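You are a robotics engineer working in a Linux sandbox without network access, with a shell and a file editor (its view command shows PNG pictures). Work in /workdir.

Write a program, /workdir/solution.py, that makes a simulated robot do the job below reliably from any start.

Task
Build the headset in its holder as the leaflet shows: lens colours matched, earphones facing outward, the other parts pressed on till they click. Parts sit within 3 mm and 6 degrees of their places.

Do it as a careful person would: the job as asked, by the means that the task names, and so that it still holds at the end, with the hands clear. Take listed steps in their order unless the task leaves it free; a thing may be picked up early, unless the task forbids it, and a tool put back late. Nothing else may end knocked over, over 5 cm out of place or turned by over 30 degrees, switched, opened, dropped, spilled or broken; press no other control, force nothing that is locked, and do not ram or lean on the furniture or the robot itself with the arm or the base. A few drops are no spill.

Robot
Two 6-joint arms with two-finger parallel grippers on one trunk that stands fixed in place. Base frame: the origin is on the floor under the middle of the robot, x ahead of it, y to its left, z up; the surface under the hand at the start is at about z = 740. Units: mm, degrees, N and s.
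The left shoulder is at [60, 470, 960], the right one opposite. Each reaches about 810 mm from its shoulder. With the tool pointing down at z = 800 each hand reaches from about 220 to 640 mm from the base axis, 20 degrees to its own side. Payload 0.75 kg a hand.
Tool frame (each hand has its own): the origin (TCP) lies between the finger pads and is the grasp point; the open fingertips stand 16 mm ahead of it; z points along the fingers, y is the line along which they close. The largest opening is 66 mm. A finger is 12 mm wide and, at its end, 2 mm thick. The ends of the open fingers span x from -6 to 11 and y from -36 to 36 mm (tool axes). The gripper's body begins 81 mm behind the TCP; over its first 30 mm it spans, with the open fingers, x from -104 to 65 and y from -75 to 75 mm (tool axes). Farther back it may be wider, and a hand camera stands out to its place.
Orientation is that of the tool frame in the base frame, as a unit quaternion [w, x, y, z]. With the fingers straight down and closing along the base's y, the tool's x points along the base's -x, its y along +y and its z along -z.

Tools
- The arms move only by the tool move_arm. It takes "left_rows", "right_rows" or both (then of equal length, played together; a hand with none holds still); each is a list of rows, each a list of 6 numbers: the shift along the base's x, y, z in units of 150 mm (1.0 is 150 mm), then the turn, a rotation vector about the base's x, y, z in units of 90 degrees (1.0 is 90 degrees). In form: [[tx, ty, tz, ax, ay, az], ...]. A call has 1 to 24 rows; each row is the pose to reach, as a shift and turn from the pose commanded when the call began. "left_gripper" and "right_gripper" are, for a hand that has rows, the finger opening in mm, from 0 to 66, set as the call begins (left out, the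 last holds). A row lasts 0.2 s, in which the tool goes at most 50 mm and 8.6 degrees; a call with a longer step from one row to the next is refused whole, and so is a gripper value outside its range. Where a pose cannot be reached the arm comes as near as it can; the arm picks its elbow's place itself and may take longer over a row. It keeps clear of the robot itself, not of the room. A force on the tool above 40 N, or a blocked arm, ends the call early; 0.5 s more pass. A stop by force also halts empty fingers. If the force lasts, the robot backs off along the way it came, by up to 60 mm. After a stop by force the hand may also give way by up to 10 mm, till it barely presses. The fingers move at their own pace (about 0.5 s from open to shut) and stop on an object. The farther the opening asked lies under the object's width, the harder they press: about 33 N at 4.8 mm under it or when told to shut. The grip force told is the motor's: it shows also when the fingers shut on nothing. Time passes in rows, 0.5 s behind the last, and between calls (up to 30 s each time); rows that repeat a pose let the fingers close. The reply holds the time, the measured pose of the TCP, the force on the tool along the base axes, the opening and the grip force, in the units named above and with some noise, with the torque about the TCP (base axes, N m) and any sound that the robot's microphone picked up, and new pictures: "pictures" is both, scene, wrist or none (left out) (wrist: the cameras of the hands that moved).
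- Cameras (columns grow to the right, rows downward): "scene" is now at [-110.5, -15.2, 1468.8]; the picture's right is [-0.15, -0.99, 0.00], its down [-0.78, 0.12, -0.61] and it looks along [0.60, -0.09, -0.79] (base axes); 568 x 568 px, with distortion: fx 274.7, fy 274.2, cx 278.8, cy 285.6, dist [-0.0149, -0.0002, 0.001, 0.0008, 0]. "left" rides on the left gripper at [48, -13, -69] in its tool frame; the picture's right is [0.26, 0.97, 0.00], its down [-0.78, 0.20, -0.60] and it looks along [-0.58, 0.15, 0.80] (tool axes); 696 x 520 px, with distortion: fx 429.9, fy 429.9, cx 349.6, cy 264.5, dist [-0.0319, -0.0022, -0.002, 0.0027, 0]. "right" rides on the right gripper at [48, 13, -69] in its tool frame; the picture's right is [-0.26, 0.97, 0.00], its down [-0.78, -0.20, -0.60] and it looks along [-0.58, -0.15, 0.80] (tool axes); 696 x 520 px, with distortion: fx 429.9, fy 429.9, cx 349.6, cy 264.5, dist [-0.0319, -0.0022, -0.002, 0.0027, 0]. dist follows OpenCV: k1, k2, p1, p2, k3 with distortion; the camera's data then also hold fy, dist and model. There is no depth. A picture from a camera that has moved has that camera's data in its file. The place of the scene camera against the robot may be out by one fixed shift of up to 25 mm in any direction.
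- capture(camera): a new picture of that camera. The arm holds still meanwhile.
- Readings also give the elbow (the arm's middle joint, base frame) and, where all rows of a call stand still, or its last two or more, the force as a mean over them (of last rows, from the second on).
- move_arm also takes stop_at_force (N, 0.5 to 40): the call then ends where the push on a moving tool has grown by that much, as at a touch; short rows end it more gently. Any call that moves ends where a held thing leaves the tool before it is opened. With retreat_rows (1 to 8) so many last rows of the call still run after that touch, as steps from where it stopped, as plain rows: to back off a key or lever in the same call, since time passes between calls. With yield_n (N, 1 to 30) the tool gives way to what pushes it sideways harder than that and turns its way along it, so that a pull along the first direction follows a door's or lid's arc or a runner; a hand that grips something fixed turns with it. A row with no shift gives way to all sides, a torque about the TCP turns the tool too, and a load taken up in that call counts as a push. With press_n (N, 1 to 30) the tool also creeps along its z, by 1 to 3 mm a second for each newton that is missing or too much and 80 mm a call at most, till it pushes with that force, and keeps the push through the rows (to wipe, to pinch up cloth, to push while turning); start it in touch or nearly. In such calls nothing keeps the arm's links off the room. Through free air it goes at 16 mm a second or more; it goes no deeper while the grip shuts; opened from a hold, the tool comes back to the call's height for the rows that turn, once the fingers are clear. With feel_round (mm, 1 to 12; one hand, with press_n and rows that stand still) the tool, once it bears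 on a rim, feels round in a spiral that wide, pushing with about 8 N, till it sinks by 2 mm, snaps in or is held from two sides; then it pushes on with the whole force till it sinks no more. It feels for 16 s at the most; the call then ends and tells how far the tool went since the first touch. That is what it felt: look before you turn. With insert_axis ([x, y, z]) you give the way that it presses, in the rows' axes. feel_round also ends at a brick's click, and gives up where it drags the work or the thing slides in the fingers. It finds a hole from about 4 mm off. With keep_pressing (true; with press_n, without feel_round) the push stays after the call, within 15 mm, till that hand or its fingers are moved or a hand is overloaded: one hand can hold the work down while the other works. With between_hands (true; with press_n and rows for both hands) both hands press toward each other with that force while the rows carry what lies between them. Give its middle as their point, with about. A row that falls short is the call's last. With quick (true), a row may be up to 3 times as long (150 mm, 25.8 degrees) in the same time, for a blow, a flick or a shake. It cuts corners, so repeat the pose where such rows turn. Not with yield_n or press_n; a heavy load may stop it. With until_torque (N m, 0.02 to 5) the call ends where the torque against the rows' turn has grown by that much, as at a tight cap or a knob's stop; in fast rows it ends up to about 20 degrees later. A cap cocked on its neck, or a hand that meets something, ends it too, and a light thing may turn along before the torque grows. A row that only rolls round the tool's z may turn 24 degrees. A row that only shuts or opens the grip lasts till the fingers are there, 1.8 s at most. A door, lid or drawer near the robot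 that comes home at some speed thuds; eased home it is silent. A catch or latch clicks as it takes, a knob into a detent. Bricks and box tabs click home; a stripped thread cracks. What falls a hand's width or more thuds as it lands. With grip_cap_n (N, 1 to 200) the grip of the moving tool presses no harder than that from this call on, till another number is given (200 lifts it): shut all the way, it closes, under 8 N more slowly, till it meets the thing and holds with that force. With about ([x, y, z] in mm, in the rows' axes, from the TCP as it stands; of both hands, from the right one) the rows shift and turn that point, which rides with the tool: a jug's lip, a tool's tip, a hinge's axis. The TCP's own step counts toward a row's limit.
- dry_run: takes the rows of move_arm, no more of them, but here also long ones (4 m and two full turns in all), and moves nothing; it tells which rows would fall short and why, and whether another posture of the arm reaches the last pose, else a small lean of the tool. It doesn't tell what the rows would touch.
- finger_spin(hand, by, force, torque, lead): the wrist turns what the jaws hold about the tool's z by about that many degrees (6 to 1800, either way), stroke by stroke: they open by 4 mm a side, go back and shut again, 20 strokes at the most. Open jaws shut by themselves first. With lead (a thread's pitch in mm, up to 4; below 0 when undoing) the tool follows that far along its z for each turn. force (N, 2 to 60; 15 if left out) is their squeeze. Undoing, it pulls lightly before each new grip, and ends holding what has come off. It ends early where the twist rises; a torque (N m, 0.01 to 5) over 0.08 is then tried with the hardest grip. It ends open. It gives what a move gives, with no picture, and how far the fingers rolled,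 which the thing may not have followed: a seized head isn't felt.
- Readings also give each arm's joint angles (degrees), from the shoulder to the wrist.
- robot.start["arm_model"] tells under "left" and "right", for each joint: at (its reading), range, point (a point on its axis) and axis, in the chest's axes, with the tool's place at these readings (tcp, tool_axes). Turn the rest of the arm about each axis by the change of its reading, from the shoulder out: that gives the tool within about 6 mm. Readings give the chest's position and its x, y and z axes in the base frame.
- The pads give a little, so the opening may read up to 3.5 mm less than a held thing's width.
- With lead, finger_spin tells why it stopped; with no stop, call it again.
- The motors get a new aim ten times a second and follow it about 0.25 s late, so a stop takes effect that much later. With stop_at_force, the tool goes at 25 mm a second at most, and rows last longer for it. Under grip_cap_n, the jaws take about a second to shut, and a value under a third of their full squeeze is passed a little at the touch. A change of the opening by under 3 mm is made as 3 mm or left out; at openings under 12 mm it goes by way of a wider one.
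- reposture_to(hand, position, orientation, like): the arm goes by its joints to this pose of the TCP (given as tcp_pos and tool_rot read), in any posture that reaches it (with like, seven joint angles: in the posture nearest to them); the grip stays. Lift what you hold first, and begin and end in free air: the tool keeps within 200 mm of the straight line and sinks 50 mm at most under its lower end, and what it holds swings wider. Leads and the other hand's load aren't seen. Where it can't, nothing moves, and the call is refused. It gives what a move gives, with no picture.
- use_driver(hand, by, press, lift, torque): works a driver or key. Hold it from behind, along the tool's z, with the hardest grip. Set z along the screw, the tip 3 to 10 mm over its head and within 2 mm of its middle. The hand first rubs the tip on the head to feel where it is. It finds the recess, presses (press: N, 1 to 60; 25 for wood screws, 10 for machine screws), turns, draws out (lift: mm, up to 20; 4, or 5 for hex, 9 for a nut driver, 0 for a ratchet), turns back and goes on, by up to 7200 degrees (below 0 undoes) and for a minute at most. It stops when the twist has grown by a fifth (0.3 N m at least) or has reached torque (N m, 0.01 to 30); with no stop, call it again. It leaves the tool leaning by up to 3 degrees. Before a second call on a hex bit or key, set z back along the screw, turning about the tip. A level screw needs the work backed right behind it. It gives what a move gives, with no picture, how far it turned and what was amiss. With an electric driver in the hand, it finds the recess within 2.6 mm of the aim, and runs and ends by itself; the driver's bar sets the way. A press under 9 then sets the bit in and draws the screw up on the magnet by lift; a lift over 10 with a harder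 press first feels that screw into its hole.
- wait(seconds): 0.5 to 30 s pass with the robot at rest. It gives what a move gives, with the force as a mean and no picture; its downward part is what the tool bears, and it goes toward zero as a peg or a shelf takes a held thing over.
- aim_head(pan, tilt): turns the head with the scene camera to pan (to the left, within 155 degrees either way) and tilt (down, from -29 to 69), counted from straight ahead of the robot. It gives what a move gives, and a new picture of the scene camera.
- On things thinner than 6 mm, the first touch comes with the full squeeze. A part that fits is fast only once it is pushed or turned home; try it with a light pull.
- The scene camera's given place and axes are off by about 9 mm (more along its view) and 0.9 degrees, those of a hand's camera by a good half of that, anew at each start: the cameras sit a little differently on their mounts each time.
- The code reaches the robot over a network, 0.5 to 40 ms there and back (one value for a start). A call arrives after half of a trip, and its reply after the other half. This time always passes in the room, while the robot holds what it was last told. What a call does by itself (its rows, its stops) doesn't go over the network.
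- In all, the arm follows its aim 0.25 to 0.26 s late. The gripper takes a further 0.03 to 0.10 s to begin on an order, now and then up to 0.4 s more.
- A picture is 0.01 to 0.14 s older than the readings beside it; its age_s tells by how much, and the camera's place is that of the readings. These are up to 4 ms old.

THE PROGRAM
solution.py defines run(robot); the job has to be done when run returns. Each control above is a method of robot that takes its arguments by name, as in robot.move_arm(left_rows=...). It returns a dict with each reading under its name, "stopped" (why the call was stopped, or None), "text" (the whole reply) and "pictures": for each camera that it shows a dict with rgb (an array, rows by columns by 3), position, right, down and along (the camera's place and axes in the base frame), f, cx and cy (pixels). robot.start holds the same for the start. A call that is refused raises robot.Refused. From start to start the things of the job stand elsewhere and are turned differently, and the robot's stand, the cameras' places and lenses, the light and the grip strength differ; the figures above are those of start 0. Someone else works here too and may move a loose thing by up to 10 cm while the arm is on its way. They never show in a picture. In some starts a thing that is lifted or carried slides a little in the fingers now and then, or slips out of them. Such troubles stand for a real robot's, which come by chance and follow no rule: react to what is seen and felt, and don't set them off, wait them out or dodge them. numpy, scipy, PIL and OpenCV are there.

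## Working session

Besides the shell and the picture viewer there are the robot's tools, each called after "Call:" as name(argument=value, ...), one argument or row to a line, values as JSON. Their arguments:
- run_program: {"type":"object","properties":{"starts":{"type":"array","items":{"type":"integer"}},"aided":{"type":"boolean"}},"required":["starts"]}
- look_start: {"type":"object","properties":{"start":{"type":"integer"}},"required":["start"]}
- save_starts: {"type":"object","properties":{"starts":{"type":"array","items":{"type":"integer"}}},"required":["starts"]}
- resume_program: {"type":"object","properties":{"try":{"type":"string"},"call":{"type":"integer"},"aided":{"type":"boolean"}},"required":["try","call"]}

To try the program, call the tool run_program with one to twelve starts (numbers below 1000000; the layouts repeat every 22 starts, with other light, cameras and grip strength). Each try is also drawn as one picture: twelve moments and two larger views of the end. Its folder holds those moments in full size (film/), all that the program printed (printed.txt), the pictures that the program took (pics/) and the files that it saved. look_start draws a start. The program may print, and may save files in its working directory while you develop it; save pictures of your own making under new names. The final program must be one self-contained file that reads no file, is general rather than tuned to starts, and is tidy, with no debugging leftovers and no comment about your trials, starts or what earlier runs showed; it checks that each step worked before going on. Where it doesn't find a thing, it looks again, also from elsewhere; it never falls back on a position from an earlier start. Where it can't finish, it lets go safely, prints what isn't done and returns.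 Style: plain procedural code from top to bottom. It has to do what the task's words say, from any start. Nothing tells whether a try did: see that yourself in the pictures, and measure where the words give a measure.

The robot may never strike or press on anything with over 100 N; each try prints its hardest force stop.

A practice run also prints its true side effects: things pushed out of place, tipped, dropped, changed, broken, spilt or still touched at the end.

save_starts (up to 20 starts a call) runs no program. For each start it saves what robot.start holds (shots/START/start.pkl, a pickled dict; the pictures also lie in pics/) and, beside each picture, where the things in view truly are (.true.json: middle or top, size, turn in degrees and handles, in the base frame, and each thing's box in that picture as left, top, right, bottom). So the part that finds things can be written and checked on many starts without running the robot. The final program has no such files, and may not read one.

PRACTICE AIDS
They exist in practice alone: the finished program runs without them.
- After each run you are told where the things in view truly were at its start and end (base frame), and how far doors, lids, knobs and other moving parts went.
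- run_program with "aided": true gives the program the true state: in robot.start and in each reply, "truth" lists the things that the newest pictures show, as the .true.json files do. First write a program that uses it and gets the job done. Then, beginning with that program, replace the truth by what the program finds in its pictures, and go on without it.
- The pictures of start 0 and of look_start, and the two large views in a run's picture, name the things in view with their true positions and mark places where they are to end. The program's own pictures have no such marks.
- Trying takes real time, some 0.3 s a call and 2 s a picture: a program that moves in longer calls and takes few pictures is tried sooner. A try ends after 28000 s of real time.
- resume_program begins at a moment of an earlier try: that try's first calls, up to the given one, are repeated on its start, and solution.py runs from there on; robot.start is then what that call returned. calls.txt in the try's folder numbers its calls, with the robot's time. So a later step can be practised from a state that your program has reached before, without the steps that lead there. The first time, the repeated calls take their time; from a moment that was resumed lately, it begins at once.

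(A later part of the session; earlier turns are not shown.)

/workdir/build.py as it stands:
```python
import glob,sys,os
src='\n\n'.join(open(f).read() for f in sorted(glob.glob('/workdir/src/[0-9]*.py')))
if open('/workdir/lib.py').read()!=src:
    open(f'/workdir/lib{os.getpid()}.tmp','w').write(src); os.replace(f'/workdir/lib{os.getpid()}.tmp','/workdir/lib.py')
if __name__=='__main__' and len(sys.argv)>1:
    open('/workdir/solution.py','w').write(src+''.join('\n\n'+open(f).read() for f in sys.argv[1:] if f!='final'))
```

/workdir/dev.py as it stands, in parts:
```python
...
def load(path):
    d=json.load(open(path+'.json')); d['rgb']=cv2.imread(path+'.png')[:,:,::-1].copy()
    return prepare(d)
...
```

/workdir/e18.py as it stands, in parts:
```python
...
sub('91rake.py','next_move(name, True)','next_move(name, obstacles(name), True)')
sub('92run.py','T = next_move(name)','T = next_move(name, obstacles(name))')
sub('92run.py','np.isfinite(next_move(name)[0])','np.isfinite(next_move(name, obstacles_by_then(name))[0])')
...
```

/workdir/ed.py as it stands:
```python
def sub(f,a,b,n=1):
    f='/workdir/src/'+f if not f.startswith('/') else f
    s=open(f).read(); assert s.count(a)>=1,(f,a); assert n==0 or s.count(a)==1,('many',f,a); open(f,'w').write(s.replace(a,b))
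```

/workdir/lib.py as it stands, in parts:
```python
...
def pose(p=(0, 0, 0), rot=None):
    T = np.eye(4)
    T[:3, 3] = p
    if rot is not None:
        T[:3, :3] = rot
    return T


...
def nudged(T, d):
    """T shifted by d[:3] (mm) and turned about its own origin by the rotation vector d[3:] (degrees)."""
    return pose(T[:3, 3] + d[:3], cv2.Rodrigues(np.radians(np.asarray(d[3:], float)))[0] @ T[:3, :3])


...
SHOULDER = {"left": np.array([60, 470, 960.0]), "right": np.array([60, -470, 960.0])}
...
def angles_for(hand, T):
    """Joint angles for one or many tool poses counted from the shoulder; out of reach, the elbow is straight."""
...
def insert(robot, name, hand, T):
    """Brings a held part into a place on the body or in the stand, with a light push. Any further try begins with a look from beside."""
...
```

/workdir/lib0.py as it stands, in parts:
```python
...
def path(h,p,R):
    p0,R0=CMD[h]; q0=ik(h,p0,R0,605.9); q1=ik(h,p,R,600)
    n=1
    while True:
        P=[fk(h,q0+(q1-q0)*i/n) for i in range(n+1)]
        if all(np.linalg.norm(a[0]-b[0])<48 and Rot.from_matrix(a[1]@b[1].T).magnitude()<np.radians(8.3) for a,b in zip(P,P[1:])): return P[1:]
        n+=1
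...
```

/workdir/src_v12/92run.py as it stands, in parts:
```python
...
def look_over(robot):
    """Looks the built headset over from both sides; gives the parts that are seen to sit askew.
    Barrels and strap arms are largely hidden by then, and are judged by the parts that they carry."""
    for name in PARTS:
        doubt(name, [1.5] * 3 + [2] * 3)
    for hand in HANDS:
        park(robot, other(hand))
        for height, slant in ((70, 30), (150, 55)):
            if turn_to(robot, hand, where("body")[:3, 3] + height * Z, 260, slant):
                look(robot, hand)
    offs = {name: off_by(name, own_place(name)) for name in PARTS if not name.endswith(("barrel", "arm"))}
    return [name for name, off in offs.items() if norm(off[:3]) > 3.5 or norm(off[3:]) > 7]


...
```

View /workdir/v/last_looks.png

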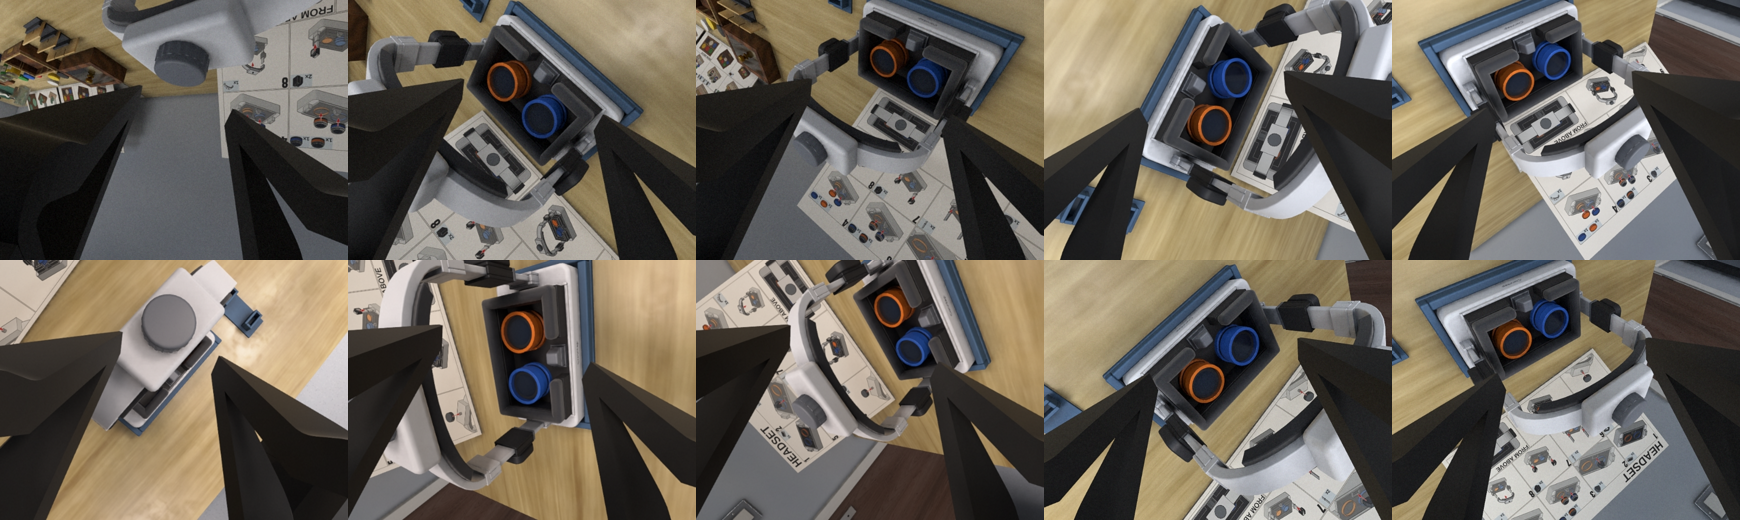

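```bash
cd /workdir; for r in 034_start191 032_start169; do echo == $r; grep -v "obs " runs/$r/notes.txt | awk '/MARK build orange lens barrel/,/MARK build blue lens ring/' | cut -c1-260 | head -48; done
```

```text
== 034_start191
[206 360] MARK build orange lens barrel
[206 360] PLAN orange lens barrel 4.9 left 1145 body [  3. -32.  48.] 
[206 360] TAKE orange lens barrel left 1145 lean 37
[217 376]  grip 0.76 40.5 [433. 219. 791.]  
[217 376] INSERT orange lens barrel left lean 37 [ 45.  62.  43.  14.  38. 159.]
[220 385]  grip 0.57 40.5 [-2.2 -2.4 30.1  0.8  0.7 -0.1]  
[220 385]  catch [-0.7  0.7]
[225 391]   ! move_arm  stopped in row 10 (left hand): the force on the tool passed its limit at 40 N (the readings are from after the stop); the commanded pose is now the measured one
[225 391] TROUBLE the left arm stopped: stopped in row 10 (left hand): the force on the tool passed its limit at 40 N (the readings are from after the stop); the commanded pose is now the measured one
[228 394] GET RID orange lens barrel
[228 394] WAY left 4 [ 9.6 12. ] 9.6 0 39
[230 398]  grip 0.78 40.5 [440. 181. 789.]  
[234 403]  let go [439. 180. 751.]  
[235 403] FIND orange lens barrel [440. 180. 753.]  
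[240 409]  found [440. 180. 753.]   tilt 0
[240 409] MARK build orange lens barrel
[240 409] PLAN orange lens barrel 5.05 left 1062 body [  3. -32.  48.] 
[240 409] TAKE orange lens barrel left 1062 lean 44
[251 423]  grip 0.58 40.5 [439. 179. 790.]  
[251 423] INSERT orange lens barrel left lean 44 [ 44.  59.  51.  23.  27. -31.]
[251 423] WAY left 4 [12. 12.] 12.0 0 41
[253 427]  grip 0.5 40.5 [-0.7 -1.5 32.5  0.1 -0.4 -0.2]  
[260 445]  BESIDE [-1.8 -1.4 30.4  1.2  0.1 -0.2]  
[260 445]  catch [ 0.7 -0.7]
[265 451]   bear l 6 [ 4. -4.  5.] [-0.5  0.9  6.8  3.6  3.3  0.1]  
[266 454]   bear l 6 [-10.  10.   7.] [ 1.3 -0.4  6.4  4.1  3.8  0.2]  
[267 456]   bear l 8 [ 6. -6.  4.] [ 1.6 -0.8  5.5  0.3 -0.  -0. ]  
[268 456]  grip 0.39 40.5 [-0.1  0.5  5.5  0.2 -0.   0.2]  
[269 460]   bear l 7 [-3.  3. 12.] [ 0.2  0.1  5.1 -0.1 -0.3 -0.1]  
[270 462]   bear l 12 [-0.  1. 12.] [ 0.1  0.1  4.6  0.  -0.1 -0.3]  
[271 464]   bear l 18 [ 3. -4. 14.] [-0.5  0.   3.8  0.1 -0.2 -0.4]  
[272 465]   ! move_arm snap 
[272 465]   bear l 24 [-1. -0. 19.] [-2.   0.5  1.   0.7 -0.2 -0.5]  
[273 467]   bear l 6 [-0.  2.  7.] [-1.2  0.3  0.6  0.8 -0.1 -0.8]  
[274 467]  grip 0.36 40.5 [-0.1  0.6  0.7  0.9 -0.1 -1. ]  
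[276 472]  let go [ 0.3  0.3  1.1  0.7 -0.3 -1. ]  
[277 472] MARK build blue lens ring
== 032_start169
[158 285] MARK build orange lens barrel
[158 285] PLAN orange lens barrel 4.96 left 881 body [  3. -32.  48.] 
[158 285] TAKE orange lens barrel left 881 lean 37
[168 296]  grip 0.73 40.3 [432. 219. 790.]  
[168 296] INSERT orange lens barrel left lean 37 [ 45.  62.  43.  14.  39. 158.]
[170 301]  grip 0.64 40.3 [-3.3 -1.5 30.8  0.9  0.4 -0.4]  
[170 301]  catch [-0.7  0.7]
[175 308]   bear l 6 [-2.  1.  7.] [ 1.7 -1.8  5.5 -4.  -3.8 -0.2]  
[176 309]   ! move_arm  stopped in row 4 (left hand): the force on the tool passed its limit at 40 N (the readings are from after the stop); the commanded pose is now the measured one
[176 309] TROUBLE the left arm stopped: stopped in row 4 (left hand): the force on the tool passed its limit at 40 N (the readings are from after the stop); the commanded pose is now the measured one
[179 312] GET RID orange lens barrel
[179 312] WAY left 4 [-0.1 12. ] -0.1 0 39
[181 316]  grip 0.72 40.3 [443. 179. 789.]  
[185 322]  let go [440. 180. 753.]  
[186 322] FIND orange lens barrel [441. 180. 753.]  
[191 327]  found [441. 179. 753.]   tilt 0
[191 327] MARK build orange lens barrel
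[191 327] PLAN orange lens barrel 5.01 left 942 body [  3. -32.  48.] 
[191 327] TAKE orange lens barrel left 942 lean 44
[202 341]  grip 0.6 40.3 [441. 177. 790.]  
[202 341] INSERT orange lens barrel left lean 44 [ 44.  59.  51.  24.  28. -31.]
[202 341] WAY left 4 [12. 12.] 12.0 0 40
[204 345]  grip 0.51 40.3 [-4.3 -2.5 29.2  0.3  0.  -0.4]  
[210 358]  BESIDE [-3.5 -0.7 28.8  1.2  0.3 -0.3]  
[210 358]  catch [ 0.7 -0.7]
[214 364]   bear l 6 [ 4. -3.  5.] [-0.8  0.5  5.6  3.6  3.4 -0.1]  
[215 366]   bear l 6 [-10.  10.   6.] [ 0.7 -0.5  5.6  4.   3.8  0.1]  
[216 368]   bear l 8 [ 6. -6.  3.] [ 1.2 -1.   4.7 -0.  -0.1  0. ]  
[217 368]  grip 0.43 40.3 [ 0.3 -0.5  4.8 -1.8 -1.   0.1]  
[218 373]   bear l 7 [-6.  4.  5.] [-0.1 -0.3  4.1  0.1  0.  -0.3]  
[219 375]   bear l 12 [ 2. -3.  8.] [-0.  -0.5  3.7 -0.   0.  -0.3]  
[220 376]   bear l 18 [ 8. -9. 13.] [-0.6 -0.1  2.6  0.2 -0.1 -0.4]  
[221 378]   ! move_arm snap 
[221 378]   bear l 24 [-3.  1. 17.] [-2.   1.1 -0.3  0.6  0.1 -0.3]  
[222 380]   bear l 6 [-8.  8.  8.] [-1.2  0.5 -0.1  0.8  0.3 -0.6]  
[223 380]  grip 0.39 40.3 [ 0.1  0.2  0.   0.8  0.4 -0.8]  
[225 386]  let go [ 0.7 -0.1  0.4  0.7  0.3 -0.7]  
[226 386] MARK build blue lens ring
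```

```bash
cd /workdir; cat t_calls.py; grep -v "obs " runs/034_start196/notes.txt | sed -n 1,22p | cut -c1-200
```

```text
import pickle,sys,numpy as np
np.set_printoptions(precision=1,suppress=True,linewidth=200)
L=pickle.load(open(f'runs/{sys.argv[1]}/log.pkl','rb')); a,b=int(sys.argv[2]),int(sys.argv[3])
for e in L:
    if e[0]=='call' and a<=e[1]<=b:
        r=e[4]
        if e[2]!='move_arm': print(e[1],e[2],e[3]); continue
        h='left' if 'left_rows' in e[3] else 'right'
        print(e[1],h,len(e[3][h+'_rows']),'tcp',np.array(r[h+'_tcp_pos']),'aimprev',None if e[5][h] is None else e[5][h][:3,3],'q',np.array(r[h+'_joint angles']),'F',np.array(r[h+'_ft_force']),r['stopped'] or '')
        if 'short' in r['text'] or len(sys.argv)>4: print('    ',r['text'][:600].replace('\n',' | '))
[39 80] FIND head band [ 693. -276.  761.]  
[43 86]  found [ 692. -277.  760.]   tilt 82
[43 86] FIND strap dial [ 463. -321.  747.]  
[47 93]  found [ 463. -321.  747.]   tilt 0
[47 93] missing []
[47 93] MARK surveyed
[47 93] PLAN left earphone 3.17 left 88 body [ 0. 87. 98.] 
[47 93] PLAN right earphone 2.98 right 175 body [  0. -87.  98.] 
[47 93] STROKE head band (np.float64(7.365173468374653), 'left strap arm', 'right', np.int64(297)) (array([-98.67, -35.91,   0.  ]),)
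[47 93] TAKE left strap arm right 297 lean 22
[57 131]  grip 0.75 22.8 [ 476. -191.  847.]  
[59 135]  grip 0.76 22.8 [ 734. -265.  841.]  
[67 148] PUT BACK left strap arm
[67 148] INSERT left strap arm right lean 22 [ 40.  28.  96. -25.  43.  51.]
[69 151]  grip 0.69 22.8 [ 2.   1.1 45.1  0.1 -0.4  0.1]  
[69 151]  catch [1. 1.]
[73 156]   bear r 4 [-2. -2.  4.] [-1.2 -1.  17.4 -5.9  6.  -0.1]  
[74 158]   bear r 4 [-6. -5. -1.] [-0.7 -0.8 14.3 -6.4  6.5 -0.2]  
[75 160]   bear r 6 [ 6.  5. -2.] [-0.7  0.9 10.  -0.1  0.6 -0.3]  
[76 160]  grip 0.69 22.8 [-0.2  0.4 10.2 -0.3  0.4 -0.3]  
[77 163]   bear r 7 [-3. -3. -0.] [-2.3 -1.7  1.8 -0.2  0.6 -0.3]  
[78 165]   bear r 4 [-3. -4.  0.] [-1.8 -0.5  0.1 -0.4  0.3  0.3]  
```

```bash
cd /workdir; python3 t_calls.py 034_start191 220 227 | cut -c1-250; python3 t_calls.py 032_start169 170 178 | cut -c1-250; python3 - <<'EOF'
import pickle,numpy as np,sys
sys.path.insert(0,'/workdir')
from lib import *
np.set_printoptions(precision=1,suppress=True,linewidth=200)
for run,ns in (('034_start191',(225,)),('032_start169',(175,176))):
    L=pickle.load(open(f'runs/{run}/log.pkl','rb'))
    for e in L:
        if e[0]=='call' and e[1] in ns:
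            aim=e[5]['left']; print(run,e[1],e[4]['text'][:330])
            for r in e[3]['left_rows']:
                T=nudged(aim,np.array(r)*[150,150,150,90,90,90]); print('   ',T[:3,3],angles_for('left',pose(-SHOULDER['left'])@T))
EOF
grep -h "INSERT orange lens barrel\|INSERT blue lens barrel" runs/03[124]_*/notes.txt | awk '{print $4,$7,$10,$11,$12,$13,$14,$15,$16}' | tr -d '[]' | awk '$4+0>56' | sort | head -40
```

```text
220 capture {'camera': 'left'}
221 left 3 tcp [536.9 -46.2 819. ] aimprev [543.1 -48.2 858.3] q [ 44.7  57.9   0.   53.   20.1  27.  151.5] F [10.  -9.9 -4.2] 
222 capture {'camera': 'left'}
223 left 2 tcp [537.  -46.  820.6] aimprev [545.2 -47.  851.2] q [ 44.7  57.8   0.   52.6  19.7  27.6 151.5] F [-0.7  0.9 -2.2] 
224 left 2 tcp [538.3 -46.7 822.1] aimprev [546.8 -48.1 854.3] q [ 44.7  57.8   0.   52.6  20.   27.1 151.5] F [ 8.  -7.6 -2.2] 
225 left 10 tcp [537.1 -45.  817.2] aimprev [546.3 -46.7 851.2] q [ 44.5  57.9   0.   53.6  21.4  26.4 149.9] F [ 4.7 -4.4  0.3] stopped in row 10 (left hand): the force on the tool passed its limit at 40 N (the readings are from after the stop); the
226 right 1 tcp [ 353.1 -497.  1094. ] aimprev [ 353.8 -497.1 1099.2] q [ -5.1 -15.3   0.  100.   -0.2  90.3  -0.4] F [ 0.2 -0.5  0. ] 
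227 left 1 tcp [537.1 -45.  817.2] aimprev [541.4 -49.1 837.9] q [ 44.5  57.9   0.   53.6  21.4  26.3 149.9] F [ 3.6 -2.2  1.3] 
170 capture {'camera': 'left'}
171 left 3 tcp [537.7 -43.3 819.4] aimprev [542.  -47.3 858. ] q [ 44.5  57.7   0.   53.2  20.   27.5 151.4] F [ 8.3 -8.5 -3.3] 
172 capture {'camera': 'left'}
173 left 2 tcp [538.4 -46.1 823.2] aimprev [545.  -46.3 851.2] q [ 44.5  57.8   0.   52.2  20.5  28.1 150.9] F [-9.2  8.7  2.2] 
174 left 2 tcp [538.4 -45.3 821.4] aimprev [545.8 -48.2 840. ] q [ 44.5  58.    0.   51.9  20.   28.6 151.1] F [-8.9  8.   0.8] 
175 left 10 tcp [539.3 -45.3 816.6] aimprev [546.7 -47.4 838.5] q [ 44.3  58.7   0.   51.7  20.9  28.  150.1] F [-2.3  1.1  6.9] 
176 left 8 tcp [538.  -44.6 815.6] aimprev [540.1 -45.5 818.2] q [ 44.4  58.5   0.   52.4  21.3  27.8 149.7] F [-1.   0.9  0.9] stopped in row 4 (left hand): the force on the tool passed its limit at 40 N (the readings are from after the stop); the c
177 right 1 tcp [ 353.  -497.8 1093.3] aimprev [ 353.7 -497.9 1098.5] q [ -5.2 -15.4   0.  100.2  -0.3  90.2  -0.3] F [0.8 1.1 0.3] 
178 left 1 tcp [538.  -44.6 815.7] aimprev [542.3 -48.7 836.4] q [ 44.4  58.5   0.   52.4  21.3  27.8 149.7] F [-0.7  0.4  1.4] 
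034_start191 225 clock: 391.4
left_tcp_pos: [537.1, -45.0, 817.2]
left_tool_rot: [0.18, 0.806, -0.455, 0.333]
left_ft_force: [4.7, -4.4, 0.3]
left_ft_torque: [0.15, 0.18, -0.03]
left_gripper_width: 40.5
left_gripper_force: 33.5
left_joint angles: [44.5, 57.9, 0.0, 53.6, 21.4, 26.4, 149.9]
left_elbow: [264.1, 269.9, 1069.0]
right_tcp_pos: [353.1,
    [545.4 -45.  841. ] [ 44.1  56.1  53.1  20.8  26.6 150.7]
    [542.9 -47.9 836.8] [ 44.4  56.7  52.7  20.9  26.5 150.6]
    [542.9 -48.  836. ] [ 44.4  56.8  52.7  20.9  26.4 150.5]
    [542.9 -48.  835.2] [ 44.4  56.9  52.7  21.   26.3 150.4]
    [542.3 -47.3 833.1] [ 44.4  56.9  52.8  20.9  26.5 150.6]
    [541.5 -46.5 830. ] [ 44.4  57.1  52.9  20.8  26.6 150.6]
    [540.6 -45.8 826.8] [ 44.4  57.3  53.   20.8  26.7 150.6]
    [539.8 -45.  823.7] [ 44.4  57.5  53.1  20.7  26.9 150.6]
    [538.9 -44.2 820.5] [ 44.4  57.6  53.2  20.7  27.  150.6]
    [538.9 -44.2 820.5] [ 44.4  57.6  53.2  20.7  27.  150.6]
032_start169 175 clock: 307.8
left_tcp_pos: [539.3, -45.3, 816.6]
left_tool_rot: [0.179, 0.806, -0.459, 0.329]
left_ft_force: [-2.3, 1.1, 6.9]
left_ft_torque: [-0.02, -0.08, -0.04]
left_gripper_width: 40.3
left_gripper_force: 33.1
left_joint angles: [44.3, 58.7, 0.0, 51.7, 20.9, 28.0, 150.1]
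left_elbow: [265.1, 269.0, 1065.0]
right_tcp_pos: [352
    [547.9 -47.8 838.2] [ 44.   57.6  50.4  20.6  28.2 150.6]
    [544.1 -49.3 834.5] [ 44.3  57.7  50.8  20.7  28.1 150.5]
    [544.1 -49.3 833.7] [ 44.3  57.8  50.8  20.7  28.  150.4]
    [544.1 -49.4 832.9] [ 44.3  57.9  50.8  20.8  27.9 150.4]
    [543.5 -48.6 830.8] [ 44.3  58.   50.9  20.7  28.1 150.5]
    [542.7 -47.9 827.7] [ 44.3  58.2  51.   20.6  28.2 150.5]
    [541.8 -47.1 824.5] [ 44.3  58.3  51.1  20.6  28.3 150.5]
    [541.  -46.3 821.3] [ 44.3  58.5  51.2  20.5  28.4 150.5]
    [540.1 -45.5 818.2] [ 44.3  58.7  51.3  20.5  28.6 150.5]
    [540.1 -45.5 818.2] [ 44.3  58.7  51.3  20.5  28.6 150.5]
032_start169 176 clock: 309.1
left_tcp_pos: [538.0, -44.6, 815.6]
left_tool_rot: [0.18, 0.806, -0.459, 0.327]
left_ft_force: [-1.0, 0.9, 0.9]
left_ft_torque: [0.0, 0.01, 0.09]
left_gripper_width: 40.3
left_gripper_force: 32.9
left_joint angles: [44.4, 58.5, 0.0, 52.4, 21.3, 27.8, 149.7]
left_elbow: [265.0, 268.9, 1065.9]
right_tcp_pos: [353.0, -
    [537.9 -48.  828.5] [ 44.6  57.5  52.   20.2  28.5 151. ]
    [539.7 -45.2 828. ] [ 44.3  57.3  52.3  20.7  28.4 150.1]
    [539.1 -44.7 827.4] [ 44.3  57.2  52.6  20.8  28.4 150. ]
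    [538.4 -44.2 826.8] [ 44.3  57.1  52.9  20.9  28.3 149.9]
    [537.7 -43.6 826.2] [ 44.3  57.   53.2  21.   28.3 149.8]
    [537.  -43.1 825.5] [ 44.3  56.9  53.5  21.1  28.2 149.7]
    [536.3 -42.6 824.9] [ 44.3  56.8  53.7  21.2  28.1 149.6]
    [536.3 -42.6 824.9] [ 44.3  56.8  53.7  21.2  28.1 149.6]
blue left  32. 57. 50. 19. 46. 144.
blue left  32. 57. 50. 19. 46. 145.
blue left  39. 57. 50. 16. 48. 155.
blue left  39. 57. 51. 16. 48. 155.
blue left 52. 61. 43. -4. 39. 12. 
orange left  36. 61. 49. 33. 30. -44.
orange left  37. 63. 41. 21. 41. 148.
orange left  42. 58. 48. 10. 47. 153.
orange left  42. 60. 49. 26. 31. -32.
orange left  42. 61. 48. 25. 33. -30.
orange left  42. 61. 48. 27. 32. -32.
orange left  44. 59. 48. 18. 33. 153.
orange left  44. 59. 48. 19. 34. 152.
orange left  44. 59. 51. 23. 27. -31.
orange left  44. 59. 51. 24. 28. -31.
orange left  45. 62. 43. 14. 38. 159.
orange left  45. 62. 43. 14. 39. 158.
orange left  50. 61. 47. 13. 30. -23.
orange left  51. 60. 50. 13. 25. -17.
orange left  51. 60. 50. 14. 25. -18.
```

```bash
cd /workdir; cat > e19.py <<'EOF'
from ed import sub
sub('92run.py','''    Barrels and strap arms are largely hidden by then, and are judged by the parts that they carry."""''','''    Barrels and strap arms are largely hidden by then, and are judged by the parts that they carry; the dial has only just been seen."""''')
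sub('92run.py','("barrel", "arm"))}','("barrel", "arm", "dial"))}')
EOF
python3 e19.py; python3 build.py; grep -H "TROUBLE" runs/02[459]_*/notes.txt runs/03[124]_*/notes.txt | sed 's/.*TROUBLE//' | cut -c1-60 | sed -E 's/(blue|orange) lens|left |right //g' | sort | uniq -c | sort -rn; grep -l "slipped" runs/*/notes.txt; grep -h "  ! " runs/02[459]_*/notes.txt runs/03[124]_*/notes.txt | sed 's/.*  ! //' | cut -c1-50 | sort | uniq -c | sort -rn | head -20
```

```text
      8  the nose guard isn't where it was
      5  the arm stopped: stopped in row 4 (hand): the f
      4  the face cushion doesn't click
      3  the face cushion isn't where it was
      3  the earphone isn't where it was
      3  the arm stopped: stopped in row 3 (hand): the f
      2  the strap arm isn't where it was
      2  the face cushion doesn't go in
      2  the arm stopped: stopped in row 6 (hand): the for
      2  the arm stopped: stopped in row 5 (hand): the for
      2  the arm stopped: stopped in row 10 (hand): the fo
      1  the strap dial isn't to be seen
      1  the strap arm doesn't sit in the fingers
      1  the nose guard isn't to be seen
      1  the nose guard doesn't sit in the fingers
      1  the fingers missed the nose guard
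      1  the fingers missed the  ring
      1  the face cushion doesn't sit in the fingers
      1  the arm stopped: stopped in row 8 (hand): the f
      1  the arm stopped: stopped in row 4 (hand): the h
      1  the arm stopped: stopped in row 4 (hand): the for
      1  the arm stopped: stopped in row 23 (hand): the 
      1  the arm stopped: stopped in row 10 (hand): the 
      1  the arm stopped: out of reach
      1  the arm has no free way
      1  the  barrel isn't where it was
      1  no hand can get at the head band
    706 move_arm snap 
      5 move_arm  stopped in row 4 (right hand): the force
      3 move_arm  stopped in row 3 (right hand): the force
      2 move_arm  stopped in row 6 (left hand): the force 
      2 move_arm  stopped in row 5 (left hand): the force 
      2 move_arm  stopped in row 10 (left hand): the force
      1 move_arm pop 
      1 move_arm  stopped in row 8 (right hand): the force
      1 move_arm  stopped in row 4 (right hand): the held 
      1 move_arm  stopped in row 4 (left hand): the force 
      1 move_arm  stopped in row 23 (right hand): the forc
      1 move_arm  stopped in row 10 (right hand): the forc
```

```bash
cd /workdir; grep -H "held\|doesn't sit\|missed the" runs/02[459]_*/notes.txt runs/03[124]_*/notes.txt | grep TROUBLE | cut -c1-260; f=$(grep -l "the held" runs/02[459]_*/notes.txt runs/03[124]_*/notes.txt | head -1); grep -v "obs " $f | grep -B8 -A22 "TROUBLE.*the held" | cut -c1-200; python3 - <<'EOF'
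import pickle,glob,collections,re
C=collections.Counter()
for f in glob.glob('/workdir/runs/03[124]_*/log.pkl'):
    for e in pickle.load(open(f,'rb')):
        if e[0]=='call':
            for line in e[4].get('text','').split('\n'):
                if not re.match(r'(left|right)_|clock|chest|head pan',line): C[re.sub(r'[-\d.]+','#',line)[:110]]+=1
for k,v in C.most_common(25): print(v,k)
EOF
```

```text
runs/024_start110/notes.txt:[311 515] TROUBLE the fingers missed the orange lens ring
runs/024_start114/notes.txt:[281 463] TROUBLE the left strap arm doesn't sit right in the fingers
runs/024_start114/notes.txt:[494 789] TROUBLE the right arm stopped: stopped in row 4 (right hand): the held thing left the tool; the commanded pose is now the measured one
runs/024_start118/notes.txt:[78 127] TROUBLE the fingers missed the nose guard
runs/025_start126/notes.txt:[91 167] TROUBLE the nose guard doesn't sit right in the fingers
runs/031_start152/notes.txt:[359 588] TROUBLE the face cushion doesn't sit right in the fingers
[479 766]   bear r 4 [-7. -7.  3.] [ 0.3 -0.   0.2 -0.3  0.5 -0.2]  
[480 768]   bear r 6 [-6. -8.  5.] [ 0.4  0.3  0.1  0.   0.2 -0.1]  
[481 768]  grip 0.49 22.7 [ 0.4  0.6 -0.3 -0.1  0.   0.1]  
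[483 772]  let go [ 0.7  1.3 -0.8  0.1 -0.1  0.2]  
[484 772] MARK build head band
[484 772] PLAN head band 10.54 right 620 None [421.  49. 755.] 
[484 772] TAKE head band right 620 lean 37
[494 789]   ! move_arm  stopped in row 4 (right hand): the held thing left the tool; the commanded pose is now the measured one
[494 789] TROUBLE the right arm stopped: stopped in row 4 (right hand): the held thing left the tool; the commanded pose is now the measured one
[498 793] FIND head band [ 714. -219.  826.]  
[502 800]  found [ 732. -206.  761.]   tilt 82
[502 800] FIND head band [ 732. -206.  761.]  
[506 806]  found [ 732. -205.  761.]   tilt 82
[506 806] MARK build head band
[506 806] PLAN head band 10.49 right 525 None [421.  49. 755.] 
[506 806] TAKE head band right 525 lean 29
[519 825]  grip 0.56 12.5 [ 733. -206.  786.]  
[521 830]  grip 0.69 12.5 [408.  90. 793.]  
[526 836]  let go [411.  91. 760.]  
[527 836] PLAN head band 3.02 left 168 body [  0.   0. 160.] 
[527 836] TAKE head band left 168 lean 7
[540 856]  grip 0.62 29.1 [410.  91. 794.]  
[540 856] INSERT head band left lean 89 [  54.   49.   70. -109.   58. -144.]
[543 863]  grip 0.62 29.1 [-2.3 -2.2 38.3  0.1 -0.1 -0.1]  
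[543 863]  catch [ 1. -1.]
[548 869]   bear l 5 [ 3. -4.  4.] [-3.4  1.4 13.8 -0.1 -6.  -0.1]  
[549 871]   bear l 5 [-5.  7.  4.] [ 0.4  0.2 11.8 -0.2 -5.2  0.1]  
[550 873]   bear l 7 [-1.  2. -3.] [-0.6 -0.1  3.1  0.3  1.3 -0.1]  
[551 873]  grip 0.58 29.1 [-0.3 -0.1  3.2  0.3  1.2  0.1]  
[552 875]   bear l 7 [ 1. -4.  6.] [ 0.1 -0.5  0.9 -0.4  0.2  0.1]  
[553 877]   bear l 4 [ 4. -6. -1.] [-0.6 -0.2  1.9 -0.4  0.3  0. ]  
7466 right joints allow a turn about the tool's z of: [#, #]
6796 left joints allow a turn about the tool's z of: [#, #]
5320 taken
939 stops so far: #, the hardest at # N
360 heard: snap
3 stopped in row # (left hand): the force on the tool passed its limit at # N (the readings are from after the s
```

```bash
cd /workdir; python3 build.py dbg.py; python3 -c "import ast;ast.parse(open('solution.py').read())"; rm -rf src_v12; cp -r src src_v12
```

```text
(no output)
```

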